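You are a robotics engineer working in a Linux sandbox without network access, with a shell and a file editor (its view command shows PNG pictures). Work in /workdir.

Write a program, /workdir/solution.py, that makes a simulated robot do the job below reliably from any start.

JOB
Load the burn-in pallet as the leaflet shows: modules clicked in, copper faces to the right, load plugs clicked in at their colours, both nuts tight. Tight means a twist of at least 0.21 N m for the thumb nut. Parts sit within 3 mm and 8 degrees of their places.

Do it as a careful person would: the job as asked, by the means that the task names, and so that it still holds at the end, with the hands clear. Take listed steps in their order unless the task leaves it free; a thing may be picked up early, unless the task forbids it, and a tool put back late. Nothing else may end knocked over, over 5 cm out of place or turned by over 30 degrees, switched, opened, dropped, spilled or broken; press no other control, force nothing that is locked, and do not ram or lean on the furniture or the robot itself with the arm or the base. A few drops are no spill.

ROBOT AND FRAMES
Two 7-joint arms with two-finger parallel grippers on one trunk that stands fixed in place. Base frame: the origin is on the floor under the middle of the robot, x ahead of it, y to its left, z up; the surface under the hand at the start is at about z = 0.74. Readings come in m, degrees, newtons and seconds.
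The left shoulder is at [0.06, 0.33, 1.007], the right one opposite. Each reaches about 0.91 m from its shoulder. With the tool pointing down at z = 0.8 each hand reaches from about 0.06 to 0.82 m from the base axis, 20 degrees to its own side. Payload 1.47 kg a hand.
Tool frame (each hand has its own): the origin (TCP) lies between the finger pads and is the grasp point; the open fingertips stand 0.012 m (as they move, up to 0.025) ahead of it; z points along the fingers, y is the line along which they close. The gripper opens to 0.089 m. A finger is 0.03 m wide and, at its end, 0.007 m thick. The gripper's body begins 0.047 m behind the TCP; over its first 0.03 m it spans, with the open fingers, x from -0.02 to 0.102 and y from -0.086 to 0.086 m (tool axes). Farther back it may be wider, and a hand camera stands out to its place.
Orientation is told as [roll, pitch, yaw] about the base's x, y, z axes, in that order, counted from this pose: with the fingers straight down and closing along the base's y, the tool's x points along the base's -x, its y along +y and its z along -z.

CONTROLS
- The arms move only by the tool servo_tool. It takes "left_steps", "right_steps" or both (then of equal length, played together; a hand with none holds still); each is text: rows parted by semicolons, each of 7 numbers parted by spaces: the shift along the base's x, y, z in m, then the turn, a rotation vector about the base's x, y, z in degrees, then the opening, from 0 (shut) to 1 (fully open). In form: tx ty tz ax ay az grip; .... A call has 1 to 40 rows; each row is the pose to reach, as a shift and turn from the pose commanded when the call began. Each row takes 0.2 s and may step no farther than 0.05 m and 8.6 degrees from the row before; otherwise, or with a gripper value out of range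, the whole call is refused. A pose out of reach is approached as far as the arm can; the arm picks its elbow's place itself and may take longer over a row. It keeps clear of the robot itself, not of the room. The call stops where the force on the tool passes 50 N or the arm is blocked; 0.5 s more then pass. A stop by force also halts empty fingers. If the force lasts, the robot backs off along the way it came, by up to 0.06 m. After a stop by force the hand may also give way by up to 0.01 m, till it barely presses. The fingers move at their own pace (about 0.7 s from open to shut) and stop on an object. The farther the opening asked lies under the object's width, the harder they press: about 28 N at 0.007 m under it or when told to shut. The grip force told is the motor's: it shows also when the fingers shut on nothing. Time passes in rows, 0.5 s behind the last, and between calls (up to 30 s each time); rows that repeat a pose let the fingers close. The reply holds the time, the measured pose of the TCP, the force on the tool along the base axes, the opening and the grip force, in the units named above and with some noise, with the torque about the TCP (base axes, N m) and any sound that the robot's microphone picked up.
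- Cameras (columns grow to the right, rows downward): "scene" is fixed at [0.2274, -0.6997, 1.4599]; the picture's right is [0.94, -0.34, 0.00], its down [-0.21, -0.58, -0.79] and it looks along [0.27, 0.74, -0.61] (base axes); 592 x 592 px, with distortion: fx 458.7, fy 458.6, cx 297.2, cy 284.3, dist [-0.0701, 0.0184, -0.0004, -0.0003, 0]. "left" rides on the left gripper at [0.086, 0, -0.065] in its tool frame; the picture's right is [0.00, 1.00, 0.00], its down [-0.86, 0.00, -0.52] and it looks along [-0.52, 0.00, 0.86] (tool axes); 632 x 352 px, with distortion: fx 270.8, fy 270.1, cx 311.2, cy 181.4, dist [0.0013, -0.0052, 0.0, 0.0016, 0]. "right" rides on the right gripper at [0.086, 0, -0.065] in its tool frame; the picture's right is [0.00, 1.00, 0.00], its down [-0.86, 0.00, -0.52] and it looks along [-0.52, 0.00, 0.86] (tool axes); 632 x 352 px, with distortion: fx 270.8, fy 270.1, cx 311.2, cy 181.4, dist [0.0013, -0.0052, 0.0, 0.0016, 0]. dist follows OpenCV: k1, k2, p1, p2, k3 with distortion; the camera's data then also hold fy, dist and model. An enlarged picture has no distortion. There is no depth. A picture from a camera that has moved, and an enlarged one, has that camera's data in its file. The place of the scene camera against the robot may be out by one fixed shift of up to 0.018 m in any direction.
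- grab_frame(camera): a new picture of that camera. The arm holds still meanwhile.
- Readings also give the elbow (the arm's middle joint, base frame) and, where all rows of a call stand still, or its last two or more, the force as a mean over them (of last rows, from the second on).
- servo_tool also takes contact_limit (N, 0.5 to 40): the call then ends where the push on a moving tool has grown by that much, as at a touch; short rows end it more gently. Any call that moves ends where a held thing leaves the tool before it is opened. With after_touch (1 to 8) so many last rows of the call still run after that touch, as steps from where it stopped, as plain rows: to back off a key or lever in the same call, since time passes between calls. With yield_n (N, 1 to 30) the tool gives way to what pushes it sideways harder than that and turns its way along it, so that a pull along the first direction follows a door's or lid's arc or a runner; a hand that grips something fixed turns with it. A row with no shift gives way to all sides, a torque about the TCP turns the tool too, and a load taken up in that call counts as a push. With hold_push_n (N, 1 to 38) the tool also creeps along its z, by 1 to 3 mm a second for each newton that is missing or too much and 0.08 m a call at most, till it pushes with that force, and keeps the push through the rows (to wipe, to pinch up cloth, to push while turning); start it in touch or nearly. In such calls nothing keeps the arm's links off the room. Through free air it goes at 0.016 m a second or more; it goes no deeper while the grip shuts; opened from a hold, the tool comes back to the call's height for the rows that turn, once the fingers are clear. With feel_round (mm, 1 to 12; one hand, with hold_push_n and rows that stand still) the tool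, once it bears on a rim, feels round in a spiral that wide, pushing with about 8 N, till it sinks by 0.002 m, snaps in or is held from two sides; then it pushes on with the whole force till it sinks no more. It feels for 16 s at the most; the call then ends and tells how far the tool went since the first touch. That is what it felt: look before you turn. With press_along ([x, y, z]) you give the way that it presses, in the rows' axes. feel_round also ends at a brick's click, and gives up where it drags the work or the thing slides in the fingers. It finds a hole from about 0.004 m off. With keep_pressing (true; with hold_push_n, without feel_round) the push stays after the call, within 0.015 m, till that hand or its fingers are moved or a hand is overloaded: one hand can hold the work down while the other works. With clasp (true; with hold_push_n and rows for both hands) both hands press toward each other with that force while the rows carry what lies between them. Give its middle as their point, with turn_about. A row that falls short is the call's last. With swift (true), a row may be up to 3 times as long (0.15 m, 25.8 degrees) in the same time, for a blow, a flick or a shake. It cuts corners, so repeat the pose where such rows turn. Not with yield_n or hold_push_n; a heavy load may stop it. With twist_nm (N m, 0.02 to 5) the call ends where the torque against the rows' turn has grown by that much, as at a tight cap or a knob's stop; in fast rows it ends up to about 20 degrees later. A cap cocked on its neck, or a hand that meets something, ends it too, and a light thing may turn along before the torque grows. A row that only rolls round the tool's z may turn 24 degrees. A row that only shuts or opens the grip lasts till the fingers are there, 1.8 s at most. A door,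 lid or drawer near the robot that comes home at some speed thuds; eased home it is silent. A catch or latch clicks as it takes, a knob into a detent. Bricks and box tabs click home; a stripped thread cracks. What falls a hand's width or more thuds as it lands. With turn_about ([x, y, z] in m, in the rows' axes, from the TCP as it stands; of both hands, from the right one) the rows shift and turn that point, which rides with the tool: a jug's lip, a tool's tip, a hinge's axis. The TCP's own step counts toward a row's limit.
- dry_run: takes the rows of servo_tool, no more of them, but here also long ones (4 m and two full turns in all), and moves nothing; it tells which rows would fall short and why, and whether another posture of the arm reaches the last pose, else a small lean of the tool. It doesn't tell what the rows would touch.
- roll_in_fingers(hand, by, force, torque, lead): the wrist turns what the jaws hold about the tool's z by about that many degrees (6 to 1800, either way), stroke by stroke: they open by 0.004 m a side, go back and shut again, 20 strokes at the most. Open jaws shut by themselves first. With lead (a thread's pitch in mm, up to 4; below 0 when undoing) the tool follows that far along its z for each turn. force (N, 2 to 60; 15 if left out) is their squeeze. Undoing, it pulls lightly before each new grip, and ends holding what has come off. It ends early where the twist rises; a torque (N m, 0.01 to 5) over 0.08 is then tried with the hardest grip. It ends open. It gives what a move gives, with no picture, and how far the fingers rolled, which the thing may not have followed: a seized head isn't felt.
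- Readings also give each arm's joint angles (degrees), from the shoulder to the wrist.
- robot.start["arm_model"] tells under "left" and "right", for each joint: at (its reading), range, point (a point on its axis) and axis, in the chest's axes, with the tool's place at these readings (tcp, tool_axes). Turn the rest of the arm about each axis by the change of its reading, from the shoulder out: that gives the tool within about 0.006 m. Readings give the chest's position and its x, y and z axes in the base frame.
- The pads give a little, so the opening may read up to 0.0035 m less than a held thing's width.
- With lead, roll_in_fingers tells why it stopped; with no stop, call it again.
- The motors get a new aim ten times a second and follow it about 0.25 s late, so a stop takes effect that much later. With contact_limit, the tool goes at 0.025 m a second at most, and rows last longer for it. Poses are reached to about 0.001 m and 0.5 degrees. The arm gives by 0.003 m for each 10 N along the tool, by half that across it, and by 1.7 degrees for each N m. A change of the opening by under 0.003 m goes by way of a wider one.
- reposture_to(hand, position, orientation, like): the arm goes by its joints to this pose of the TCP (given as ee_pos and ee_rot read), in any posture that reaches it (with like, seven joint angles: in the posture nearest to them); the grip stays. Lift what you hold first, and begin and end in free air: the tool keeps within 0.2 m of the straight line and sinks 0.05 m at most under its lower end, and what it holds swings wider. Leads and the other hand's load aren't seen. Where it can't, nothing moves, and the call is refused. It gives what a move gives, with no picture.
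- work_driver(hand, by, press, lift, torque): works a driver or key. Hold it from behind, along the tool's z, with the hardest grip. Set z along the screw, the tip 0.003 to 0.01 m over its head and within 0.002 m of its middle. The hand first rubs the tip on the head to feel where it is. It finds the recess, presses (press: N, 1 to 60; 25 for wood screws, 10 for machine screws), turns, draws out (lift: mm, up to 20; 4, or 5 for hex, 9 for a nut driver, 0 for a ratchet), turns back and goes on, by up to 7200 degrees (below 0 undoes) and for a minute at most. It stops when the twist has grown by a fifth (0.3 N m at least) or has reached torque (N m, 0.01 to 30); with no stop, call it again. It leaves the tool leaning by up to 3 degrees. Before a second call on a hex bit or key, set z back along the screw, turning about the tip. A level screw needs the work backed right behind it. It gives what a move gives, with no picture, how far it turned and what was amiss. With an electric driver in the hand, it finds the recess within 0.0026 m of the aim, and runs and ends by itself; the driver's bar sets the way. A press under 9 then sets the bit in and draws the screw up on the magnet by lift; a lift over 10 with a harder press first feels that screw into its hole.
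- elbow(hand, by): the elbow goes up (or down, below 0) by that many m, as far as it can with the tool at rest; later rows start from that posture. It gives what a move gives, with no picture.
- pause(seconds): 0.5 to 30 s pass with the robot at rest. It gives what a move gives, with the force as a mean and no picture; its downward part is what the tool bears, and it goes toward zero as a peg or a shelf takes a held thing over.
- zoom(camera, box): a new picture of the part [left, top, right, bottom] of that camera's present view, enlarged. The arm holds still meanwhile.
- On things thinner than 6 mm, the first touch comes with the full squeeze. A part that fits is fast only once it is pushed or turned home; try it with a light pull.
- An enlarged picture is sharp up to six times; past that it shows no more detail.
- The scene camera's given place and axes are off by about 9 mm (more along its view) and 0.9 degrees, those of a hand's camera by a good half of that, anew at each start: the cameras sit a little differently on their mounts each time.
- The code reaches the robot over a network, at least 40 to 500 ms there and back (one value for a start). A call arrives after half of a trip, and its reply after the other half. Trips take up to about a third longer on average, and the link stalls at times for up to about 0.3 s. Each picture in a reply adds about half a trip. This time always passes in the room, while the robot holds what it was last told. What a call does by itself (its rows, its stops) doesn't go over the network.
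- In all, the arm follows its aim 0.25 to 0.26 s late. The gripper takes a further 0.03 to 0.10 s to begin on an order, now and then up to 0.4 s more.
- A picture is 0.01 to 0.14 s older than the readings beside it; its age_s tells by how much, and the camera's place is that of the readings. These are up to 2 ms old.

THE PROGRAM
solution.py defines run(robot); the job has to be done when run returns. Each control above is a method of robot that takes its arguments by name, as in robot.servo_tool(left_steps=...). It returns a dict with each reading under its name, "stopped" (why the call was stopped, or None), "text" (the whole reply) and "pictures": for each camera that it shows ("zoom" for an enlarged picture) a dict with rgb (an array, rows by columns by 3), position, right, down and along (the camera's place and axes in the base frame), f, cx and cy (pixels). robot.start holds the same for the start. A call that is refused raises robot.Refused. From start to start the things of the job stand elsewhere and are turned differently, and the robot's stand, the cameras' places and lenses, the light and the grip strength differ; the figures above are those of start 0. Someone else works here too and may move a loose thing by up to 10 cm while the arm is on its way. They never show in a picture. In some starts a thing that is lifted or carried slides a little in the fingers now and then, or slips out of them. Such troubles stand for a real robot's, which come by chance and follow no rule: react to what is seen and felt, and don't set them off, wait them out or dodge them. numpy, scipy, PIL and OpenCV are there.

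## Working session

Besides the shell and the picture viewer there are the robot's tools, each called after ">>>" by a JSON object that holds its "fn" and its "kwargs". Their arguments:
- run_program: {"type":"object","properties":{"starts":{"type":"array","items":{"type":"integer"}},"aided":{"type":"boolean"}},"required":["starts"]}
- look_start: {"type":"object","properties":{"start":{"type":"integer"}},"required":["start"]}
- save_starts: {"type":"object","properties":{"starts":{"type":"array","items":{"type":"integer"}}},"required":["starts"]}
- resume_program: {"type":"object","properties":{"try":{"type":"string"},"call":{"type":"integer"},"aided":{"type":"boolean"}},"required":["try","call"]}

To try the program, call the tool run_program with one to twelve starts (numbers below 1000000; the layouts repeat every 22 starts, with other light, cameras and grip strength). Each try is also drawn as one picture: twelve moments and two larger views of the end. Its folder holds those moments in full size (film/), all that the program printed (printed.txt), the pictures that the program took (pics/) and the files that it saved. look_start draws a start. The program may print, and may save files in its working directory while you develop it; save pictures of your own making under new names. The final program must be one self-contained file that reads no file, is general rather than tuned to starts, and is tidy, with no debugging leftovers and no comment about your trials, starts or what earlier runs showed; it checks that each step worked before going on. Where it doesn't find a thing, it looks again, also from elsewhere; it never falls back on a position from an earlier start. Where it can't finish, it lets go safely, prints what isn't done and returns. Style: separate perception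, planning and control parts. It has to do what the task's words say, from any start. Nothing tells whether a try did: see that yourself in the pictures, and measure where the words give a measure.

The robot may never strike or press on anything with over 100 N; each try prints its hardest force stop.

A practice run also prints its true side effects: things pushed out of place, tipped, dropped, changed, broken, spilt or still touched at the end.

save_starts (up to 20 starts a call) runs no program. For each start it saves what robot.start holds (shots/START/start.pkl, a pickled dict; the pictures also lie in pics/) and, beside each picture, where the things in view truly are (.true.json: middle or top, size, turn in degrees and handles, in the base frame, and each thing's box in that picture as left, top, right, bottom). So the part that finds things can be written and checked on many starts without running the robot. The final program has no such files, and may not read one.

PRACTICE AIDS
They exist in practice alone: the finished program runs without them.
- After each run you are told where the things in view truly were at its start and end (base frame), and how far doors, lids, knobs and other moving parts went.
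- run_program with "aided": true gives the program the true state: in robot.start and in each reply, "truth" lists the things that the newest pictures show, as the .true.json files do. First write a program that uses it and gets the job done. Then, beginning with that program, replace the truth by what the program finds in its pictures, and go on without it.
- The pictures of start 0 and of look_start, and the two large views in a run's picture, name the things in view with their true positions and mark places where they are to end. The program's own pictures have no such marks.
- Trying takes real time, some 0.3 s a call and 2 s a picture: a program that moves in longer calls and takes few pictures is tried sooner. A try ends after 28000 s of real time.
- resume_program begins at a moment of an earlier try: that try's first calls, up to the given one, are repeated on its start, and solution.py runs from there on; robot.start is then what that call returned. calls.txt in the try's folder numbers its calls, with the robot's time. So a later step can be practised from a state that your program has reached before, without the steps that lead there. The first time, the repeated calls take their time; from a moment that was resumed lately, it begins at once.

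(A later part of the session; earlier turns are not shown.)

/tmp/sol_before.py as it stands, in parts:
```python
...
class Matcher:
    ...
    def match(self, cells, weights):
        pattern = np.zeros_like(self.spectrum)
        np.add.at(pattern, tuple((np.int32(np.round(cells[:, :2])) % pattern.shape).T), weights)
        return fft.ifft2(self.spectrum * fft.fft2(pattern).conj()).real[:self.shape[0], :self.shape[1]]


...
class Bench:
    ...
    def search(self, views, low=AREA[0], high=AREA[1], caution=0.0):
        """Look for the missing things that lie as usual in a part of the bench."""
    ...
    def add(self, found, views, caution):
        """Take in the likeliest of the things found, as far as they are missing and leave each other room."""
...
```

```bash
cd /workdir; cat src/58_job.py; cat dev/harness.py; cat dev/build.py
```

```text
# =============================================================================
# Control: the job
# =============================================================================

SPARE_ATTEMPTS = 20


class Job:
    """The steps of the leaflet, in their order."""

    def __init__(self, robot):
        self.mover = Mover(robot)
        self.scout = Scout(self.mover)
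        self.handler = Handler(self.mover, self.scout)
        self.doubts, self.tight = [], []

    @property
    def bench(self):
        return self.mover.bench

    @property
    def missing_clicks(self):
        """How many seated parts have been heard to come out of their catch again."""
        return len(self.bench.seated(MODULE, PLUG)) - sum(arm.clicks for arm in self.mover.arms.values())

    def do(self):
        for arm in self.mover.arms.values():
            arm.jump(PARKED[arm.hand])
        self.scout.survey()
        for kind in PARTS:
            self.load_all(kind)
            if kind is MODULE:
                self.click_in(MODULE)
        for nut in self.bench.seated(NUT):
            self.tight += [nut] * any(self.attempt(NUT, self.handler.secure, nut) for _ in range(4))
        self.click_in(PLUG)

    def attempt(self, kind, action, *arguments):
        """Do something with a kind of part, after clearing up any mishap before it; None if there is a new one."""
        try:
            self.doubts += self.handler.free_hand()
            while self.doubts:
                point = self.doubts[-1]
                self.doubts = [other for other in self.doubts if np.linalg.norm((other - point)[:2]) > LOOK_REACH / 3]
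                self.scout.refresh(point, kind)
            return action(*arguments)
        except Mishap as mishap:
            print(f"Trouble: {mishap}.")
            self.doubts.append(mishap.where)
            return None

    def load_all(self, kind):
        for _ in range(2 * PARTS[kind] + SPARE_ATTEMPTS):
            if self.attempt(kind, self.advance, kind):
                return
        raise Stuck(f"a {kind.name} cannot be brought to its seat")

    def advance(self, kind):
        """Bring a part into the next seat, or nearer to it, first any that lies on the pallet; True once all seats are filled."""
        if not self.bench.empty_seats(kind):
            return True
        x, colour = next_seat(self.bench, kind)
        things = self.bench.loose(kind, colour)
        if not things:
            self.scout.find(kind, colour)
            return False
        things = list(filter(self.bench.is_on_pallet, things)) or things
        if plan := plan_next(self.bench, things, x):
            self.handler.run(*plan, x)
        else:
            self.handler.nudge(min(things, key=self.bench.misses_near))
        return False

    def click_in(self, kind):
        """Push the seated parts of a kind home once more, as long as a click is missing."""
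        for thing in 2 * self.bench.seated(kind)[::-1]:
            if self.missing_clicks > 0:
                self.attempt(kind, self.handler.secure, thing)

    def not_done(self):
        if not self.bench:
            return ["everything"]
        left = [f"{len(self.bench.empty_seats(kind))} x {kind.name}" for kind in PARTS if self.bench.empty_seats(kind)]
        return left + ["clicking a part in"] * (self.missing_clicks > 0) + ["tightening the nuts"] * (len(self.tight) < PARTS[NUT])

    def finish(self):
        self.handler.free_hand()
        self.mover.park()


def run(robot):
    job = Job(robot)
    for stage in (job.do, job.finish):
        try:
            stage()
        except Exception as trouble:
            print(f"Stopped: {trouble}.")
    print(f"Not done: {', '.join(job.not_done())}." if job.not_done() else "The pallet is loaded.")
def tilt_of(R): return np.degrees(np.arccos(np.clip(-R[2, 2], -1, 1)))


# ---- development harness (not part of the final program) ----
import os as _os, pickle as _pickle, time as _time, traceback as _tb, functools as _ft
np.set_printoptions(precision=1, suppress=True, linewidth=220)
_KINDS = {k.name: k for k in (PALLET, RACK, *PARTS)}


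def _f(v):
    if isinstance(v, Pose): return 'P(%s y%.1f t%.1f)' % (' '.join('%.1f' % x for x in v.p * 1e3), split_rotation(v.R)[1] if v.R[2, 2] < 0 else v.yaw, min(tilt_of(v.R), 180 - tilt_of(v.R)))
    if isinstance(v, Thing): return '%s@%s' % (v, _f(v.pose))
    if isinstance(v, Stop): return 'Stop(%s o%.0f%s)' % (_f(v.tool), v.opening * 1e3, ' out %s' % (v.way_out * 1e3) if v.way_out[:2].any() else '')
    if isinstance(v, Carry): return 'Carry(%s %s w%.0f c%.1f %s %s)' % (v.use, v.hand, v.width * 1e3, v.cost, _f(v.pick), _f(v.place))
    if isinstance(v, Kind): return v.name
    if isinstance(v, (float, np.floating)): return '%.3f' % v
    if isinstance(v, np.ndarray): return str(v * 1e3) if v.size < 5 else 'arr'
    if isinstance(v, (list, tuple)): return '[%s]' % ' '.join(map(_f, v)) if len(v) < 4 else '[%d]' % len(v)
    if isinstance(v, (str, int, bool, np.bool_, np.integer)) or v is None: return str(v)
    return '.'


def _d(a, b, about=np.zeros(3)):
    return 'd%s r%s' % ((b(about) - a(about)) * 1e3, rotation_vector(b.R @ a.R.T))


class _Spy:
    def __init__(s, robot):
        s.r, s.start, s.Refused, s.n, s.t = robot, robot.start, robot.Refused, 0, 0
        s.f, s.rec, s.truth, s.job, s.t0 = open('log.txt', 'w'), open('replies.pkl', 'wb'), [], None, _time.time()

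    torque = False
    def log(s, *a): print(*a, file=s.f, flush=True)

    def __getattr__(s, name):
        def call(**kw):
            s.n += 1
            try: r = getattr(s.r, name)(**kw)
            except s.Refused as e:
                s.log('  #%d %s REFUSED %s' % (s.n, name, e)); raise
            _pickle.dump((s.n, name, kw, {k: v for k, v in r.items() if k not in ('pictures', 'arm_model')}), s.rec); s.rec.flush()
            if r.get('truth'): s.truth = r['truth']
            h = kw.get('hand') or kw.get('camera') or ('left' if 'left_steps' in kw else 'right')
            if name == 'zoom': s.log('  #%d zoom %s' % (s.n, h[0]), r.get('heard') or ''); return r
            s.t = r['time_s']
            if s.torque: s.log('  = torque', r[h + '_ft_torque'], r['stopped'])
            rows = kw.get(h + '_steps', '').count(';') + 1
            opts = ' '.join('%s=%s' % (k[:7], v) for k, v in kw.items() if k in ('contact_limit', 'hold_push_n', 'feel_round', 'by', 'twist_nm'))
            more = [l[:150] for l in r['text'].split('\n') if not l.startswith(('left_', 'right_', 'chest', 'time_s', 'left joints', 'right joints', 'stops so far', 'truth'))]
            more = [l.replace('the force on the tool changed by as much as was asked; the commanded pose now lies on the row\'s line, as far along as the tool got', 'TOUCH')[:130] for l in more]
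            s.log('  #%d %.0fs %s %s n%d %s' % (s.n, s.t, name[:5], h[0], rows, opts), np.array(r[h + '_ee_pos']) * 1e3, r[h + '_ee_rot'], 'F', np.array(r.get(h + '_mean force') or r[h + '_force']), 'w%.1f' % (r[h + '_gripper_width'] * 1e3), 'q', np.int32(r[h + '_joint angles']) if name[:5] == 'repos' or rows > 12 else '', more or '')
            return r
        return call


def _state(job):
    B, m = job.bench, job.mover
    return dict(floor=B.floor, sockets=B.sockets, surface=np.packbits(B.surface), leaflets=np.uint8(B.leaflets * 500), clutter=np.uint8(B.clutter * 500 + .5),
                things=[(x.kind.name, x.pose.p, x.pose.R, x.colour, x.holder and x.holder.kind.name) for x in B.things], active=m.arm and m.arm.hand,
                arms={h: dict(mount=(a.camera.mount.p, a.camera.mount.R), shift=a.camera.shift, gains=a.camera.gains, aim=(a.aim.p, a.aim.R), doubt=a.doubt, clicks=a.clicks, opening=a.opening, offsets=a.offsets) for h, a in m.arms.items()})


def _restore(job, D):
    th, m = D['things'], job.mover
    B = m.bench = Bench(Pose(*th[0][1:3]), D['sockets']); B.floor = D['floor']
    B.surface = np.unpackbits(D['surface'])[:B.surface.size].reshape(B.surface.shape) > 0
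    B.leaflets, B.clutter = np.float32(D['leaflets']) / 500, np.float32(D['clutter']) / 500
    first = _pickle.load(open('/workdir/runs/%s/state_%d.pkl' % (DEV['try'], min(int(p[6:-4]) for p in _os.listdir('/workdir/runs/' + DEV['try']) if p.startswith('state_'))), 'rb'))
    B.clutter, now = np.float32(first['clutter']) / 500, B.clutter; B.map_foreign(PARTS); B.clutter = now
    things = [Thing(_KINDS[name], Pose(p, R), c) for name, p, R, c, h in th[1:]]
    B.things += things
    for t, e in zip(things, th[1:]): t.holder = B.of_kind(_KINDS[e[4]])[0] if e[4] else None
    for h, a in m.arms.items():
        d = D['arms'][h]; a.camera.mount, a.camera.shift, a.camera.gains = Pose(*d['mount']), d['shift'], d['gains']
        a.aim, a.doubt, a.opening, a.offsets = Pose(*d['aim']), d['doubt'], d['opening'], d['offsets']; a.clicks = d.get('clicks', 0)
    m.arm = D['active'] and m.arms[D['active']]


def _trace(spy, owner, name, after=None):
    fn = owner[name] if isinstance(owner, dict) else getattr(owner, name)

    @_ft.wraps(fn)
    def traced(*a, **kw):
        t0, args = _time.process_time(), a if isinstance(owner, dict) else a[1:]
        text = ' '.join(_f(v) for v in args)
        if after is None: spy.log('>', name, text)
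        try: r = fn(*a, **kw)
        except (Mishap, Stuck) as e:
            if not hasattr(e, 'told'): e.told = 1; spy.log('!! MISHAP', e, _f(getattr(e, 'where', None)))
            raise
        if after: 
            more = after(r, *a)
            if more is not None: spy.log('  =', name, more, 'cpu%.1f' % (_time.process_time() - t0))
        return r
    owner.__setitem__(name, traced) if isinstance(owner, dict) else setattr(owner, name, traced)


def _odd_setup(job, kind, spy):
    """Practice: sets a part down gently in an unusual pose and forgets it."""
    B = job.bench; rng = DEV.setdefault('rng', np.random.default_rng(int(B.pallet.pose.p[0] * 1e7) + DEV.get('seed', 0)))
    things = B.loose(kind, next_seat(B, kind)[1])
    tag = (kind.name, len(B.empty_seats(kind)))
    if not things or kind is BAR or DEV.get('tag') == tag or kind.name not in DEV.get('kinds', kind.name): return
    DEV['tag'] = tag
    if rng.random() * 100 > DEV['odd']: return
    thing = things[rng.integers(len(things))]; planner = Planner(B, thing); start = planner.start(); relief = B.relief(0.0, without=[thing])
    for _ in range(60):
        on_edge = rng.random() < 0.6
        rest = kind.rests[rng.integers(len(kind.rests))]
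        if on_edge:
            k = rng.integers(2); local = rng.uniform(-1, 1, 3) * (170, 85, 0); local[k] = np.sign(local[k]) * ((170, 85)[k] + rng.uniform(2, 7))
            x, y, _ = B.pallet.pose(local * MM)
        else: x, y = rng.uniform(.3, .65), rng.uniform(-.35, .45)
        if not on_edge and rest is kind.rests[0]: continue
        pose = kind.resting(rest, x, y, B.floor + 0.014 * on_edge, rng.uniform(0, 360))
        if FINE_CHART.lookup(relief, pose(part_points(kind))).max() > (0.0145 if on_edge else 0) or x < .27: continue
        carry = plan_carry(start, planner.site(pose))
        if carry:
            spy.log('== ODD', _f(thing), 'edge' * on_edge, _f(pose), 'up', pose.R[2])
            job.handler.run(thing, carry, None)
            job.handler.lose(thing, 'practice pose')


_real_run = run


def run(robot):
    spy, G = _Spy(robot), globals()
    spy.n = DEV.get('call', 0) if robot.start['time_s'] > 0 else 0

    def truth_of(kind, pose):
        near = [(np.linalg.norm((pose(kind.middle) - t['centre'])[:2]), i) for i, t in enumerate(spy.truth) if kind.name in t['name']]
        if not near or min(near)[0] > .12: return ''
        t = spy.truth[min(near)[1]]
        return 'truth-est %s yaw %s tilt %s' % ((t['centre'] - pose(kind.middle)) * 1e3, t.get('yaw'), t.get('tilt'))
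    for owner, names in ((Handler, ('run', 'nudge', 'fit', 'set_down', 'slide', 'screw_on', 'secure')), (Scout, ('survey', 'refresh', 'find', 'find_pallet', 'look_round')), (Mover, ('park',))):
        for name in names: _trace(spy, owner, name)
    _trace(spy, Handler, 'free_hand', lambda r, *a: _f(r) if r else None)
    for name in ('is_fast', 'run_down', 'prove_tight', 'push_home'): _trace(spy, Handler, name, lambda r, *a: str(r))
    _trace(spy, Bench, 'hunt', lambda r, B, kind, colour, views, point, reach: '%s %s at %s reach %.2f views %d -> %s' % (colour, kind.name, _f(point), reach, len(views), ' | '.join('%.2f %s up %s %s' % (m, _f(t.middle), t.pose.R[2] * 100, truth_of(kind, t.pose)) for t in best_guesses(r, .3)[:3] for m in [m for m, u in r if u is t])))
    _trace(spy, Bench, 'take_in', lambda r, B, t, v: '%s seated %s' % (_f(t), t.holder is not None))
    def slid(r, looks, held, view): return 'n %d %s' % (len(looks.edges), 'same' if r is held else 'SLID ' + _d(view.tool * held, view.tool * r))
    _trace(spy, G, 'pose_in_fingers', slid)
    _trace(spy, G, 'calibrate', lambda r, g, c, o: '%s mount %s' % (_f(r), _d(Pose(), c[0].camera.mount)))
    _trace(spy, Nudger, 'plan', lambda r, n: r and '%s presses %s c%.1f %s %s' % (r.hand, r.presses, r.cost, _f(r.start), _f(r.shift)) or 'None')
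    _trace(spy, G, 'plan_next', lambda r, *a: _f(a[2]))
    def load_spy(r, h):
        L = h.mover.load
        return '%s %s' % (L.thing, truth_of(L.thing.kind, r.tool * L.held))
    _trace(spy, Handler, 'look_at_load', load_spy)
    _trace(spy, G, 'squared_by_pads', lambda r, planned, actual: 'actual %s kept %s' % (_d(planned, actual), _d(planned, r)))
    _trace(spy, Handler, 'insert', lambda r, h, tool, f: '%s off %s clicks %d' % (_f(r), (h.bench.pallet.pose.R.T @ (h.arm.pose.p - tool.p)) * 1e3, h.arm.clicks))
    add = Bench.add
    def add_spy(B, found, views, caution):
        found = list(found); add(B, found, views, caution)
        if found: spy.log('  = add: lacking', [(k.name, len(B.lacking(k))) for k in (RACK, *PARTS) if B.lacking(k)], ' '.join('%s:%.2f%s' % (t.kind.name[-4:], m, '*' * (t in B.things)) for m, t in sorted(found, key=lambda e: -e[0]) if m > .3))
    Bench.add = add_spy
    last = {}
    settle, follow = G['refit'], Bench.follow_pallet
    def settle_spy(*a, **kw):
        last['fit'] = settle(*a, **kw); last['from'] = a[1]; return last['fit']
    G['refit'] = settle_spy
    told = lambda r, B, t, v, *a: '%s %s views %d match %.2f %s %s' % (t, r, len(v), last['fit'][1], _d(last['from'], last['fit'][0], t.kind.middle), truth_of(t.kind, last['fit'][0]))
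    _trace(spy, Bench, 'confirm', told); _trace(spy, Bench, 'shows', told)
    def follow_spy(B, views):
        before = B.pallet.pose; r = follow(B, views); c = B.covers(B.pallet)
        spy.log('  = follow_pallet', r, _d(before, B.pallet.pose), 'sup %.2f n %d' % (edge_support(PALLET.shape, B.pallet.pose, views, c), sum(s.count for s in scan_edges(PALLET.shape, B.pallet.pose, views, MM, c))))
        return r
    Bench.follow_pallet = follow_spy
    advance, do = Job.advance, Job.do
    def advance_spy(job, kind):
        spy.log('== ADVANCE', kind.name, 'call', spy.n, 't %.0f real %.0f cpu %.0f' % (spy.t, _time.time() - spy.t0, _time.process_time()))
        _pickle.dump(_state(job), open('state_%d.pkl' % spy.n, 'wb'))
        DEV['count'] = DEV.get('count', 0) + 1
        if kind.name == DEV.get('until') or DEV['count'] > DEV.get('most', 999) or spy.t > DEV.get('cap', 2600): raise Stuck('dev stop')
        if DEV.get('odd') and job.bench.empty_seats(kind): _odd_setup(job, kind, spy)
        B = job.bench
        if DEV.get('nudge') and len(B.empty_seats(kind)) in (1, 4) and DEV.get('ntag') != (kind.name, len(B.empty_seats(kind))):
            things = B.loose(kind, next_seat(B, kind)[1])
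            if things:
                DEV['ntag'] = (kind.name, len(B.empty_seats(kind)))
                job.handler.nudge(min(things, key=lambda t: np.linalg.norm(t.middle - B.pallet.middle)))
        return advance(job, kind)
    Job.advance = advance_spy
    load_all = Job.load_all
    Job.load_all = lambda job, kind: load_all(job, kind) if kind.name in DEV.get('only', kind.name) else None
    if DEV.get('fresh'):
        spy.start = dict(robot.start, **{k: v for k, v in robot.pause(seconds=0.5).items() if k != 'pictures'})
        survey = Scout.survey
        def survey_fresh(self):
            survey(self); B = self.bench
            B.things.append(Thing(MODULE, B.pallet.pose * FITTINGS[MODULE].seat(104), holder=B.pallet)); self.mover.arms['left'].clicks = 1
            spy.job.doubts.append(np.array([.62, -.07, .8]))
        Scout.survey = survey_fresh
    elif robot.start['time_s'] > 0:
        Scout.survey = lambda self: None
        def do_resumed(job):
            _restore(job, _pickle.load(open('/workdir/runs/%s/state_%d.pkl' % (DEV['try'], DEV['call']), 'rb')))
            replies = open('/workdir/runs/%s/replies.pkl' % DEV['try'], 'rb')
            while True:
                n, name, kw, r = _pickle.load(replies)
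                if name != 'zoom':
                    for a in job.mover.arms.values(): a.reply = r
                if n >= DEV['call']: break
            jump, Arm.jump = Arm.jump, lambda *a: setattr(Arm, 'jump', jump) if a[0].hand == 'right' else None
            do(job)
        Job.do = do_resumed
        if 'left_ee_pos' not in robot.start: spy.start = dict(robot.start, **{h + k: v for h in SHOULDER for k, v in (('_ee_pos', [0, 0, 0]), ('_ee_rot', [0, 0, 0]))})
    def loud(name):
        fn = getattr(Job, name)
        def stage(job):
            spy.job = job
            try: return fn(job)
            except (Stuck, Mishap): raise
            except Exception:
                spy.log(_tb.format_exc()); print('CRASH', _tb.format_exc()[-600:]); raise
        setattr(Job, name, stage)
    loud('do'); loud('finish')
    proof = Handler.prove_tight
    def proof_spy(h):
        spy.torque = True
        if DEV.get('unscrew') and len(spy.job.tight) == 0 and not DEV.get('did'):
            DEV['did'] = 1; a = h.arm; spy.log('== BREAKAWAY before proof'); a.set_fingers(0.0)
            for k in range(10): a._servo([a.aim.turned(turn(Z_AXIS, 0.25 if k < 6 else 3))] * 2)
            a.aim = a.reading; spy.log('== TIGHTEN')
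            for k in range(24): a._servo([a.aim.turned(turn(Z_AXIS, -1.0 if a._read('ft_torque')[2] < .3 else -.15))] * 2)
            a.aim = a.reading
        r = proof(h); spy.torque = False
        return r
    Handler.prove_tight = proof_spy
    try: _real_run(spy)
    except Exception:
        spy.log(_tb.format_exc()); print('CRASH', _tb.format_exc()[-600:])
    import resource; spy.log('== MEM', resource.getrusage(resource.RUSAGE_SELF).ru_maxrss // 1024)
    spy.log('== END t %.0f real %.0f cpu %.0f' % (spy.t, _time.time() - spy.t0, _time.process_time()))
"""build.py [final | key=value ...]: joins the source parts into solution.py (with the harness unless final)."""
import glob,sys
text='\n\n'.join(open(f).read().rstrip()+'\n' for f in sorted(glob.glob('/workdir/src/*.py')))
if sys.argv[1:]!=['final']:
    dev={k:int(v) if v.isdigit() else v for k,v in (a.split('=') for a in sys.argv[1:])}
    text="import os; os.environ['OPENBLAS_NUM_THREADS']='1'\n"+text+'\nDEV=%r\n'%dev+open('/workdir/dev/harness.py').read()
open('/workdir/solution.py','w').write(text); print(text.count('\n'),'lines')
```

```bash
cd /workdir; sed -n 455,530p keep/031_start14311/log.txt | cut -c1-260; grep -n "calibrate" keep/031_start14311/log.txt | cut -c1-250
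```

```text
  #276 634s servo r n27  [ 586.8 -123.3  894.8] [2.4, 4.9, -128.3] F [-0.3 -0.6  0.3] w48.1 q [  1  19  21 106  -8  49 -24] 
  #277 635s servo r n5  [ 600.1 -145.5  895.8] [0.1, 0.0, -153.7] F [ 0.  -0.4  0.7] w48.1 q  
  #278 640s servo r n21 contact=3.0 [ 600.9 -145.3  797.4] [0.1, 0.0, -153.7] F [ 1.   0.5 -1. ] w48.1 q [  6  32  14 103 -10  46   0] 
  #279 zoom r 
  = confirm red load plug True views 1 match 0.66 d[-0.7 -0.4  0. ] r[ 0. -0. -0.]  cpu0.0
  #280 643s servo r n10 contact=3.0 [ 599.8 -146.7  768.2] [0.1, 0.0, -153.7] F [0.2 0.1 0.4] w48.1 q  
  #281 644s servo r n2  [ 600.1 -145.9  768.1] [0.1, 0.0, -154.2] F [-0.1  0.2  0.2] w32.3 q  
  #282 zoom r 
  = squared_by_pads actual d[-0.3  0.3  0.7] r[ 0.  -0.  -0.2] kept d[-0.3  0.   0.7] r[ 0. -0.  0.] cpu0.0
  #283 646s servo r n4  [ 599.8 -146.   787.7] [0.1, 0.0, -154.2] F [ 0.2  0.7 -0.4] w31.9 q  
> set_down Stop(P(313.5 -25.9 767.6 y-120.0 t0.0) o48)
  #284 649s servo r n12  [314.3 -25.9 884.3] [-0.1, 0.0, -120.0] F [-0.5  0.8 -1. ] w31.9 q  
  #285 654s servo r n20 contact=3.0 [313.  -25.7 797.2] [-0.1, 0.0, -120.1] F [-0.2 -0.8 -1.1] w31.9 q [ 17   5  31 144  -4  31  -6] 
  #286 zoom r 
  = pose_in_fingers n 323 same cpu0.1
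  = look_at_load red load plug  cpu0.1
  #287 657s servo r n18 contact=3.0 [314.1 -26.3 768.3] [-0.1, 0.0, -120.1] F [0.8 0.6 0.5] w31.9 q [ 19  10  29 144 -11  26  -1] ["stopped in row 11 (right hand): the force on the tool changed by as much as was asked; the commanded pose now lies on the row's 
  #288 658s servo r n2  [313.2 -26.2 768.4] [-0.1, 0.0, -120.1] F [ 0.1  0.  -0.2] w47.9 q  
  #289 660s servo r n6  [312.5 -25.9 798.4] [-0.1, 0.0, -120.1] F [ 0.   0.1 -0.4] w47.9 q  
== ADVANCE load plug call 289 t 660 real 480 cpu 44
  = plan_next 52 cpu0.1
> run red load plug@P(306.5 -38.1 747.6 y150.0 t90.0) Carry(fit right w32 c6.0 Stop(P(322.0 -11.2 771.0 y-120.0 t40.0) o48) Stop(P(479.3 51.9 800.7 y-155.7 t50.0) o38)) 52
  #290 662s servo r n10  [322.5 -11.9 886.8] [-0.1, -40.1, -120.1] F [ 0.4 -0.1 -0.4] w47.9 q  
  #291 667s servo r n19 contact=3.0 [322.4 -11.6 802.1] [-0.1, -40.0, -120.1] F [ 0.1  0.1 -0.4] w47.9 q [ 28  38  29  98 -18  89   6] 
  #292 zoom r 
  = confirm red load plug True views 1 match 0.73 d[1.6 1.1 0. ] r[ 0.  -0.   0.8]  cpu0.0
  #293 670s servo r n10 contact=3.0 [324.  -10.9 771.3] [-0.1, -40.0, -119.3] F [ 1.1 -0.7 -0.2] w47.9 q  
  #294 671s servo r n2  [323.9 -10.9 771.6] [-0.1, -40.0, -119.3] F [-0.  -0.1  0.2] w31.9 q  
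  #295 zoom r 
  = squared_by_pads actual d[-0.1 -1.   0.3] r[-0.2 -0.1 -0. ] kept d[-0.1  0.   0.3] r[ 0.  -0.1  0. ] cpu0.0
  #296 673s servo r n4  [323.5  -9.7 790.2] [-0.1, -40.0, -119.3] F [ 0.4  0.1 -0.5] w31.9 q  
> fit Stop(P(479.3 51.9 800.7 y-155.7 t50.0) o38) 52
  #297 678s servo r n21  [478.8  49.6 916.8] [0.1, 49.7, -155.7] F [-0.3  0.1 -1.3] w31.9 q [  22    7   18  127 -106   14  115] 
  #298 682s servo r n17 contact=3.0 [478.7  51.4 840.4] [0.1, 49.7, -155.6] F [-0.7 -0.2 -1.2] w31.9 q [  22   18   21  126 -125   22  134] 
  #299 zoom r 
  = pose_in_fingers n 208 same cpu0.1
  = look_at_load red load plug  cpu0.1
  = follow_pallet True d[ 0.2 -0.2  0. ] r[0. 0. 0.] sup 0.83 n 677
  #300 685s servo r n18 contact=3.0 [480.   51.2 815.8] [-0.4, 50.1, -156.1] F [-0.4  0.4  0.7] w31.9 q [  21   22   22  125 -130   25  139] ["stopped in row 11 (right hand): the force on the tool changed by as much as was asked; the commanded pose now lies on
  #301 691s servo r n3 hold_pu=12 feel_ro=4 [486.3  51.3 801.4] [-0.5, 53.3, -155.9] F [-0.2 -0.9  6.7] w31.9 q  ['the right tool went since the first touch: [0.0057, -0.0004, -0.014]', 'stopped in row 3 (right hand): it sank and bears again, or is held from t
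  #302 693s servo r n8 contact=12 [486.8  51.5 801.1] [-0.8, 53.5, -156.2] F [ 0.5 -0.3  0.9] w31.9 q  ["stopped in row 5 (right hand): the force on the tool changed by as much as was asked; the commanded pose now lies on the row's lin"]
  = insert 0.014 off [2.9 7.2 0.2] clicks 1 cpu0.0
  #303 695s servo r n7  [485.3  51.  843. ] [-0.8, 53.5, -156.2] F [ 0.9  0.7 -0.4] w31.9 q  
  #304 697s servo r n5  [478.1  52.  903.7] [0.0, 50.2, -155.7] F [-0.7 -1.  -0.1] w31.9 q  
  #305 700s servo r n15 contact=3.0 [479.5  51.4 839.2] [0.0, 50.2, -155.7] F [ 0.5 -0.3  0.3] w31.9 q [  19   19   24  126 -126   23  134] 
  #306 zoom r 
  = pose_in_fingers n 208 same cpu0.1
  = look_at_load red load plug  cpu0.1
  = follow_pallet True d[-0.1 -0.1  0. ] r[ 0.  0. -0.] sup 0.82 n 675
  #307 703s servo r n18 contact=3.0 [479.6  51.6 815.6] [-0.1, 50.2, -155.8] F [-0.9  1.2  0.3] w31.9 q [  19   22   24  126 -130   26  138] ["stopped in row 10 (right hand): the force on the tool changed by as much as was asked; the commanded pose now lies on
  #308 715s servo r n3 hold_pu=12 feel_ro=4 [473.1  50.  802.4] [2.2, 51.8, -153.6] F [-0.1 -0.6  7.3] w31.9 q  ['the right tool went since the first touch: [-0.0067, -0.0017, -0.0132]', 'stopped in row 3 (right hand): it sank and bears again, or is held from 
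  #309 717s servo r n8 contact=12 [474.4  50.5 801.8] [2.2, 52.6, -153.7] F [ 1.3 -0.7  1.1] w31.9 q  ["stopped in row 5 (right hand): the force on the tool changed by as much as was asked; the commanded pose now lies on the row's lin"]
  = insert 0.014 off [-1.3 -4.4  0.9] clicks 1 cpu0.0
  #310 719s servo r n6  [472.9  49.5 834.3] [2.1, 51.9, -153.7] F [ 0.2 -1.3 -1. ] w31.9 q  
  #311 720s servo r n5  [477.3  51.2 905.5] [-0.3, 50.4, -155.8] F [-0.1  0.1 -0.8] w31.9 q  
  #312 724s servo r n15 contact=3.0 [479.1  51.3 837.7] [-0.3, 50.4, -155.8] F [0.1 1.6 0.4] w31.9 q [  17   19   26  126 -127   24  134] 
  #313 zoom r 
  = pose_in_fingers n 208 same cpu0.1
  = look_at_load red load plug  cpu0.1
  = follow_pallet True d[0.1 0.3 0. ] r[0. 0. 0.] sup 0.83 n 677
  #314 727s servo r n18 contact=3.0 [479.   51.8 815.9] [0.2, 50.0, -155.4] F [-1.3  0.3  1.1] w31.9 q [  17   23   27  126 -129   27  136] ["stopped in row 10 (right hand): the force on the tool changed by as much as was asked; the commanded pose now lies on 
  #315 734s servo r n3 hold_pu=12 feel_ro=4 [476.9  50.9 800.9] [1.1, 51.7, -155.8] F [-0.3 -1.1  6.6] w31.9 q  ['the right tool went since the first touch: [-0.0026, -0.001, -0.0145]', 'heard: snap', 'stopped in row 3 (right hand): it sank and bears again, or
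  = insert 0.000 off [-0.5 -2.1 -0. ] clicks 2 cpu0.0
  #316 735s servo r n1  [476.9  50.9 800.9] [1.1, 51.8, -155.8] F [ 2.2 -0.2  0.7] w31.9 q  
  #317 736s servo r n2  [476.2  51.1 801. ] [1.5, 51.9, -155.4] F [0.5 0.1 0.1] w37.9 q  
  #318 738s servo r n7  [476.6  51.5 845.2] [1.5, 51.9, -155.5] F [ 0.   0.3 -0.1] w37.9 q  
== ADVANCE load plug call 318 t 738 real 546 cpu 45
  = plan_next 0 cpu0.1
> run orange load plug@P(532.1 -124.4 747.6 y-75.7 t90.0) Carry(fit right w32 c6.3 Stop(P(502.0 -132.1 771.0 y-165.7 t40.0) o48) Stop(P(458.1 99.2 800.7 y24.3 t50.0) o38)) 0
  #319 741s servo r n8  [ 500.2 -131.3  889. ] [0.1, 40.1, -165.7] F [0.7 0.1 0.4] w48.0 q  
  #320 745s servo r n19 contact=3.0 [ 500.7 -132.9  802.9] [0.1, 40.1, -165.6] F [0.4 0.8 1. ] w48.0 q [  -1   14   21  135 -138   11  139] 
  #321 zoom r 
  = confirm orange load plug True views 1 match 0.59 d[0.1 0.6 0. ] r[-0.  -0.   0.1]  cpu0.0
  #322 748s servo r n10 contact=3.0 [ 501.6 -131.6  770.4] [0.1, 40.1, -165.6] F [-0.4  0.6  0.1] w48.0 q  
  #323 749s servo r n2  [ 501.8 -131.6  770.6] [0.1, 40.1, -165.6] F [-0.  -0.   0.3] w31.9 q  
  #324 zoom r 
40:  = calibrate [P(531.8 132.6 740.0 y-65.6 t0.0) 0.831] mount d[ 2.6 -1.2 -3.5] r[ 0.1 -0.1  0.2] cpu1.3
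52:  = calibrate [P(532.6 133.0 739.2 y-65.7 t0.0) 0.860] mount d[-1.1  0.4 14.6] r[ 0.3  0.2 -0.2] cpu0.7
```

```bash
cd /workdir; cat src/38_held.py; cat src/50_arm.py; cat src/52_mover.py
```

```text
# =============================================================================
# Perception: parts in the fingers
# =============================================================================

PAD_MIDDLE = 0.014 * Z_AXIS
CLEAR_GAIN = 0.12


def squared_by_pads(planned, actual):
    """A part's pose in the tool frame once the pads have shut on it: centred and square between them."""
    error = actual * planned.inverse()
    slide = (error(PAD_MIDDLE) - PAD_MIDDLE) * (1, 0, 1)
    return planned.turned(turn(Y_AXIS, rotation_vector(error.R)[1]), PAD_MIDDLE).shifted(slide)


def learn_looks(kind, held, view):
    """A shape made of the edges that a view shows on a part in the fingers: its outline, print and all."""
    pixels = np.argwhere(view.edge_pixels & ~view.fingers)
    eye = (view.tool * held).inverse() * view.pose
    rays = unit(np.insert((pixels[:, ::-1] - view.centre) / view.f, 2, 1.0, axis=1)) @ eye.R.T
    depths = np.minimum(*(first_hits(eye.p, rays, kind.shape.solids + [[-more], [more]]) + 2 * more for more in (0.0, 1.4 * MM)))
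    keep = np.flatnonzero(depths < 0.2)
    keep = keep[::1 + len(keep) // 400]
    angles = np.angle(edge_directions(view.smooth)[tuple(pixels[keep].T)]) / 2
    across = np.column_stack([np.sin(angles), np.cos(angles), 0 * angles]) @ eye.R.T
    looks = Shape(1.0)
    looks.trace((eye.p + rays[keep] * depths[keep, None]) / MM, np.cross(across, eye.R[:, 2]), across, -rays[keep])
    return looks.finish()


def pose_in_fingers(looks, held, view):
    """A part's pose in the tool frame, which stays as it was unless the view clearly shows that it has slid.

    Between the pads a part can only slide, most likely downward, and swing about the line along which they close.
    """
    tool, before = view.tool, view.tool * held
    closing = tool.R[:, 1]
    sideways = unit(np.cross(closing, Z_AXIS))
    axes = np.column_stack([sideways, closing, np.cross(sideways, closing)])
    unmoved = fit_shape(looks, before, [view], slack((0.0002, 0, 0.0002), (0, 0.2, 0), axes), (1, 0.7))
    to_beat = edge_support(looks, unmoved, [view]) + CLEAR_GAIN
    if to_beat > 0.85 or len(looks.edges) < 30:
        return held
    directions, samples = ndimage.gaussian_filter(edge_directions(view.smooth), 1.0), []
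    slides = np.array(list(grid(range(-9, 10), [0], range(-14, 7)))) * MM
    for swing in range(-20, 21, 2):
        pose = before.turned(turn(closing, swing), tool(PAD_MIDDLE))
        points, tangents = pose(looks.edges[::2, :3]) + (slides @ axes.T)[:, None], looks.edges[::2, 3:6] @ pose.R.T
        odds = 0.012 * np.abs(slides[:, 0]) / MM + 0.004 * np.abs(slides[:, 2]) / MM + 0.02 * abs(swing)
        scores = view.edge_agreement(directions, points, tangents).mean(axis=1) - odds
        samples.append((scores.max(), swing, odds[scores.argmax()], pose.shifted(axes @ slides[scores.argmax()])))
    for *_, odds, pose in sorted(samples)[-4:]:
        pose = fit_shape(looks, pose, [view], slack((0.0003, 0, 0.001), (0, 0.1, 0), axes), (1, 0.7))
        merit = edge_support(looks, pose, [view]) - odds
        if merit > to_beat:
            held, to_beat = tool.inverse() * pose, merit
    return held
# =============================================================================
# Control: one arm
# =============================================================================

FULL_OPENING = 0.089
FAST, STEADY, FINE = 0.047, 0.008, 0.002
ROW_TURN, CALL_ROWS, CALL_TURN = 8.2, 40, 160.0
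TREMOR_BY_STEP = ((FINE, STEADY, FAST), (0.0005, 0.0009, 0.0024))
STIFFNESS, LIGHT_TOUCH = 1400.0, 3.0
WHOLE_PICTURE = [0, 0, 632, 352]


class Arm:
    """Moves one hand through absolute poses and keeps its latest readings.

    Rows count from the commanded pose, which the robot does not tell. It is tracked as the aim, with
    a doubt (m) that says how much the readings, which tremble with each move, may correct it.
    """

    def __init__(self, robot, hand):
        self.robot, self.hand, self.camera = robot, hand, Camera()
        self.reply, self.offsets, self.clicks = robot.start, [], 0
        self.aim, self.doubt, self.opening = self.reading, 0.001, FULL_OPENING

    def _read(self, name):
        return self.reply[f"{self.hand}_{name}"]

    @property
    def reading(self):
        turned = Rotation.from_euler("xyz", self._read("ee_rot"), degrees=True).as_matrix()
        return Pose(self._read("ee_pos"), turned @ TOOL_DOWN)

    @property
    def offset(self):
        """What to add to the arm's readings so that they agree with its camera's places."""
        return self.camera.shift + (np.median(self.offsets[-25:], axis=0) if self.offsets else 0.0)

    @property
    def pose(self):
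        return self.reading.shifted(self.offset)

    @property
    def target(self):
        """The pose that the arm was last told to hold."""
        return self.aim.shifted(self.offset)

    @property
    def joints(self):
        return np.array(self._read("joint angles"))

    @property
    def is_twisted(self):
        """Whether the wrist has folded over the wrong way, so that it cannot follow the usual paths."""
        return self.joints[5] < best_postures(self.hand, [self.pose])[0][0, 5] - 70

    @property
    def width(self):
        return self._read("gripper_width")

    @property
    def force(self):
        return np.array(self.reply.get(f"{self.hand}_mean force") or self._read("force"))

    @property
    def stopped(self):
        return self.reply["stopped"] or ""

    def _note(self, reply):
        """Keep a reply, and count the catches that were heard to take, less those heard to let go."""
        self.reply, heard = reply, str(reply.get("heard", ""))
        self.clicks += heard.count("snap") + heard.count("click") - heard.count("pop")

    def _servo(self, poses, **options):
        grip = np.clip(self.opening / FULL_OPENING, 0.0, 1.0)
        rows = [(*(pose.p - self.aim.p), *rotation_vector(pose.R @ self.aim.R.T), grip) for pose in poses]
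        text = "; ".join(" ".join(f"{value:.5f}" for value in row) for row in rows)
        self._note(self.robot.servo_tool(**{f"{self.hand}_steps": text}, **options))

    def _track(self, path):
        """Update the aim after a call along a path; True if the hand got to its end."""
        distance, angle = path[-1].gap(self.reading)
        if "on the row's line" in self.stopped:
            self.aim, self.doubt = nearest_on(path, self.reading.p), np.hypot(self.doubt, 0.0005)
            return False
        if self.stopped or distance > 0.012 + 2 * self.doubt or angle > 3.0:
            self.aim, self.doubt = self.reading, 0.004
            return False
        steps = [max(shift, 0.004 * degrees) for shift, degrees in map(Pose.gap, path, path[1:])]
        tremor = np.interp(max([step for step in steps if step > 1e-4][-3:], default=FAST), *TREMOR_BY_STEP)
        trust = self.doubt ** 2 / (self.doubt ** 2 + tremor ** 2 + (np.linalg.norm(self.force) / STIFFNESS) ** 2 / 2)
        self.aim, self.doubt = path[-1].toward(self.reading, trust), np.hypot(self.doubt * np.sqrt(1 - trust), 0.0001)
        return True

    def follow(self, path, step=FAST, **options):
        """Move through the poses of a path; True if the hand arrived."""
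        rows = [pose.shifted(-self.offset) for pose in path]
        while rows:
            rows = evenly_spaced([self.aim, *rows], step, ROW_TURN)
            call = list(itertools.takewhile(lambda pose: self.aim.gap(pose)[1] < CALL_TURN, rows[:CALL_ROWS]))
            rows = rows[len(call):]
            self._servo(call, **options)
            if not self._track([self.aim, *call]):
                return False
        return True

    def creep(self, path, force=LIGHT_TOUCH):
        """Move slowly through the poses of a path; False if something was met on the way."""
        return self.follow(path, 0.005, contact_limit=force)

    def jump(self, pose):
        """Go to a pose by the joints, into the easiest posture; False if the robot refuses."""
        aim = pose.shifted(-self.offset)
        angles = Rotation.from_matrix(aim.R @ TOOL_DOWN).as_euler("xyz", degrees=True)
        try:
            self._note(self.robot.reposture_to(hand=self.hand, position=aim.p.tolist(), orientation=angles.tolist(),
                                               like=best_postures(self.hand, [pose])[0][0].tolist()))
        except self.robot.Refused:
            return False
        self.doubt = 0.0002
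        return self._track([aim, aim])

    def set_fingers(self, opening):
        self.opening = opening
        self._servo([self.aim] * 2)

    def feel_round(self, force):
        """Feel for the way down past a rim, push on with a force, then ease off."""
        self._servo([self.aim] * 3, hold_push_n=force, press_along=[0, 0, -1], feel_round=4)
        if "the measured one" in self.stopped:
            self.aim, self.doubt = self.reading, 0.0007
        else:
            self.aim, self.doubt = Pose(self.reading.p - self.force / STIFFNESS, self.aim.R), 0.0015
            self.follow([Pose(self.pose.p, self.aim.R)], STEADY)

    def push(self, force):
        """Push down a short way, until a force is met."""
        self.creep([self.target.raised(-FINE * k) for k in range(1, 9)], force)

    def bear_down(self):
        """Change any pull on the load into a light push, so that opening the fingers does not lift it."""
        self.follow([self.target.raised(min(self.force[2] - 1.5, 0.0) / STIFFNESS)], FINE / 2)

    def roll(self, degrees, torque):
        """Turn a nut along its thread; returns how far the fingers rolled, and whether they met the torque."""
        self._note(self.robot.roll_in_fingers(hand=self.hand, by=degrees, force=15, torque=torque,
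                                              lead=float(np.sign(degrees)) * THREAD_PITCH))
        self.aim, self.doubt, self.opening = self.reading, 0.001, self.width
        return abs(float(self.reply.get("fingers rolled", 0.0))), "torque asked for" in self.stopped

    def twist(self, torque):
        """Turn clockwise with the hardest grip until it is met, then wind up; True once the hand holds a torque at rest."""
        self.set_fingers(0.0)
        self._servo([self.aim.turned(turn(Z_AXIS, -degrees)) for degrees in range(1, 21)], twist_nm=torque)
        for _ in range(10):
            if self._read("ft_torque")[2] < torque:
                self._servo([self.aim.turned(turn(Z_AXIS, -0.25))] * 2)
        self.aim, self.doubt = self.reading, 0.001
        return self._read("ft_torque")[2] >= torque

    def look(self):
        view = View(self.robot.zoom(camera=self.hand, box=WHOLE_PICTURE)["pictures"]["zoom"], self.camera, self.width)
        self.offsets.append(view.tool.p - self.camera.shift - self.reading.p)
        return view
# =============================================================================
# Control: getting about
# =============================================================================


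class Mishap(Exception):
    """A step did not work; the bench has to be looked at again round a point."""

    def __init__(self, what, where):
        super().__init__(what)
        self.where = np.array(where)


class Stuck(Exception):
    """The job cannot be finished."""


@dataclass
class Load:
    """A part in the fingers: its width, its pose in the tool frame, and how it looks to the hand's camera."""
    thing: Thing
    width: float
    held: Pose
    looks: Shape


class Mover:
    """Takes one hand at a time about the bench, with its load, while the other is parked."""

    def __init__(self, robot):
        self.arms = {hand: Arm(robot, hand) for hand in SHOULDER}
        self.arm = self.bench = self.load = None

    def surroundings(self):
        """The points that ride with the tool, the relief that they have to clear, and its floor."""
        arm, load = self.arm, self.load
        points = hand_points(round(max(arm.opening, arm.width), 3), round(arm.width, 3))
        if load:
            points = np.vstack([points, load.held(part_points(load.thing.kind))])
        if not self.bench:
            return points, np.zeros(FINE_CHART.shape), ROUGH_FLOOR
        return points, self.bench.relief(ROUTE_MARGIN, without=[load.thing] if load else []), self.bench.floor

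    def use(self, hand):
        if self.arm is not self.arms[hand]:
            self.park()
            self.arm = self.arms[hand]
        return self.arm

    def park(self):
        if self.arm:
            self._cross(PARKED[self.arm.hand])
            self.arm.jump(PARKED[self.arm.hand])
            self.arm = None

    def check_load(self):
        """Note where the load is now, or raise a mishap if it has left the fingers."""
        load = self.load
        if load:
            load.thing.pose = self.arm.pose * load.held
            if self.arm.width < load.width - 0.006:
                self.load = None
                self.bench.forget(load.thing)
                raise Mishap(f"the {load.thing} slipped out of the fingers", load.thing.middle)

    def _cross(self, goal):
        """Go over everything toward a pose; returns the pose reached, or None if the arm fell short."""
        arm = self.arm
        path = plan_route(arm.hand, arm.target, arm.joints[6], goal, *self.surroundings())
        arrived = arm.follow(path + path[-1:])
        self.check_load()
        return path[-1] if arrived else None

    def go(self, goal):
        """Go to a pose in free air, feeling the way where that lies low."""
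        arm = self.arm
        reached = self._cross(goal)
        if not reached or (arm.is_twisted and not self.load):
            self.park()
            reached = self.use(arm.hand) and self._cross(goal)
        if not reached or (reached.gap(goal)[0] > 0.001 and not arm.creep([goal, goal])):
            self.check_load()
            self.rise()
            raise Mishap("the way is blocked", goal.p)
        self.check_load()

    def hover(self, tool, least=HOVER):
        """Go to just above a pose."""
        self.go(hover_over(tool, *self.surroundings(), least))

    def rise(self, least=0.0):
        """Go straight up until hand and load are clear of everything."""
        start = self.arm.target
        top = hover_over(start, *self.surroundings(), least)
        self.arm.follow([start.toward(top, 0.004 / max(top.p[2] - start.p[2], 0.004)), top, top], STEADY)
        self.check_load()

    def reach_in(self, stop):
        """Feel the way from above to a stop with the fingers open; True if they got there."""
        arm, gate, way = self.arm, stop.gate, unit(stop.way_out)
        arm.creep([gate.raised(arm.target.p[2] - gate.p[2]), gate, *(stop.tool.shifted(FINE * k * way) for k in (3, 2, 1, 0))])
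        return dot(arm.pose.p - stop.tool.p, way) < 0.0035

    def withdraw(self, stop):
        """Open the fingers, draw them off the part at a stop, and rise."""
        arm, self.load = self.arm, None
        arm.set_fingers(stop.opening)
        if stop.way_out[:2].any():
            way = unit(stop.way_out)
            arm.follow([arm.target.shifted(way * max(dot(stop.gate.p - arm.target.p, way), 0.0))], STEADY)
        self.rise(HOVER)

    def look_from(self, pose):
        self.go(pose)
        return self.arm.look()
```

```bash
cd /workdir; cat > /tmp/ins.py <<'E'
import glob,re,os
seen=set()
for f in sorted(glob.glob('runs/0[12-3]*/log.txt')+glob.glob('keep/*/log.txt')):
    name=f.split('/')[1]
    if name in seen or int(name[:3])<14: continue
    seen.add(name); kind=None; out=[]
    for l in open(f):
        if l.startswith('> run'): kind=l[6:].split('@')[0].split()[-1]; hand=re.search(r'Carry\(\w+ (\w)',l).group(1)
        if l.startswith('> fit'): tilt=re.search(r' t(\d+)',l).group(1); out.append([kind,hand,tilt])
        if l.startswith('  = insert'):
            m=re.match(r'  = insert (\S+) off \[(.*)\]',l); v=[float(x) for x in m.group(2).split()]
            out[-1].append('%s(%.1f %.1f)'%('ok' if float(m.group(1))<.003 else 'NO',v[0],v[1]))
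    print(name,' | '.join(' '.join(o) for o in out if o[0]=='plug' or any('NO' in x for x in o)))
E
python3 /tmp/ins.py | cut -c1-260; cat src/23_fittings.py; grep -n "def plug_shape" -A28 src/21_things.py; grep -n -i "socket" src/21_things.py
```

```text
031_start14311 plug r 40 ok(0.2 0.5) | plug r 50 NO(2.9 7.2) NO(-1.3 -4.4) ok(-0.5 -2.1) | plug r 50 ok(0.2 -0.3) | plug r 50 ok(-0.0 -0.1) | plug r 50 ok(0.1 -0.2)
031_start9903 
014_start16 
014_start4 
015_start3 
015_start4 


@dataclass(frozen=True)
class Fitting:
    """How a kind of part goes in: its seats (mm, on the pallet), the way from the first touch to the
    seat (mm), the most that the tool may be tilted, the push (N), whether it clicks, and how far it is
    then screwed down (mm)."""
    xs: tuple
    y: float
    z: float
    entry: float
    tilt: float
    push: float
    clicks: bool = False
    thread: float = 0.0

    @property
    def locks(self):
        return self.clicks or self.thread > 0

    def seat(self, x):
        return Pose(np.array([x, self.y, self.z]) * MM)


FITTINGS = {
    MODULE: Fitting(SLOT_X, ROW_Y, 18, entry=16, tilt=30, push=20, clicks=True),
    SINK: Fitting(SLOT_X, ROW_Y, 26, entry=34, tilt=30, push=8),
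    PLUG: Fitting(SLOT_X, SOCKET_Y, 30, entry=14, tilt=66, push=12, clicks=True),
    SLEEVE: Fitting(STUD_X, ROW_Y, 14, entry=92, tilt=30, push=8),
    BAR: Fitting((0,), ROW_Y, 80, entry=26, tilt=12, push=8),
    NUT: Fitting(STUD_X, ROW_Y, 100.3, entry=6, tilt=0, push=6, thread=8.3),
}
THREAD_PITCH = 1.25
97:def plug_shape():
98-    shape = Shape(2.0)
99-    shape.box((-16, -8, 0), (16, 8, 28), radius=1.5)
100-    shape.paint("plug", Z_AXIS, grid((-10, -3, 3, 10), (-3, 3), [28]))
101-    for side in SIDES:
102-        shape.paint("plug", side * Y_AXIS, grid((-11, -4, 4, 11), [side * 8], (4, 9)))
103-        shape.paint("plug", side * X_AXIS, grid([side * 16], [0], (8, 20)))
104-    for x in PIN_X:
105-        shape.rod(x, 0, -12, 0, 1.8)
106-        shape.solid((x - 1.2, -1.2, -13), (x + 1.2, 1.2, 0))
107-        shape.line((x - 0.5, 0, -14), (x + 0.5, 0, -14), -Z_AXIS, Y_AXIS, -Y_AXIS)
108-    return shape.finish()
109-
110-
111-def sleeve_shape():
112-    shape = Shape(2.0)
113-    shape.rod(0, 0, 1, 65, 11.0, BRIGHTER)
114-    shape.round_solid(10.9, 0, 66)
115-    for z, face in ((0, -Z_AXIS), (66, Z_AXIS)):
116-        shape.rim(z, 11.0, face)
117-        shape.circle((0, 0, z), 4.8, face, BRIGHTER, FAINT)
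118-        shape.paint("black", face, ring(8) * 8 + (0, 0, z))
119-    for z in (12, 33, 54):
120-        shape.paint("black", ring(8), ring(8) * 11 + (0, 0, z))
121-    return shape.finish()
122-
123-
124-def nut_shape():
125-    shape = Shape(2.0, mirrors=True)
3:SLOT_X, STUD_X, ROW_Y, SOCKET_Y, LABEL_Y = (-104, -52, 0, 52, 104), (-150, 150), 25, -58, -76
21:        shape.solid((x - 18, SOCKET_Y - 10, BOARD_TOP), (x + 18, SOCKET_Y + 10, 29.7))
22:        shape.rectangle((x, SOCKET_Y, 29.7), 18.0, 10.0)
25:            shape.circle((x + pin, SOCKET_Y, 29.7), 2.15, contrast=BRIGHTER)Traceback (most recent call last):
  File "/tmp/ins.py", line 12, in <module>
    out[-1].append('%s(%.1f %.1f)'%('ok' if float(m.group(1))<.003 else 'NO',v[0],v[1]))
                                            ~~~~~^^^^^^^^^^^^
ValueError: could not convert string to float: 'True'
```

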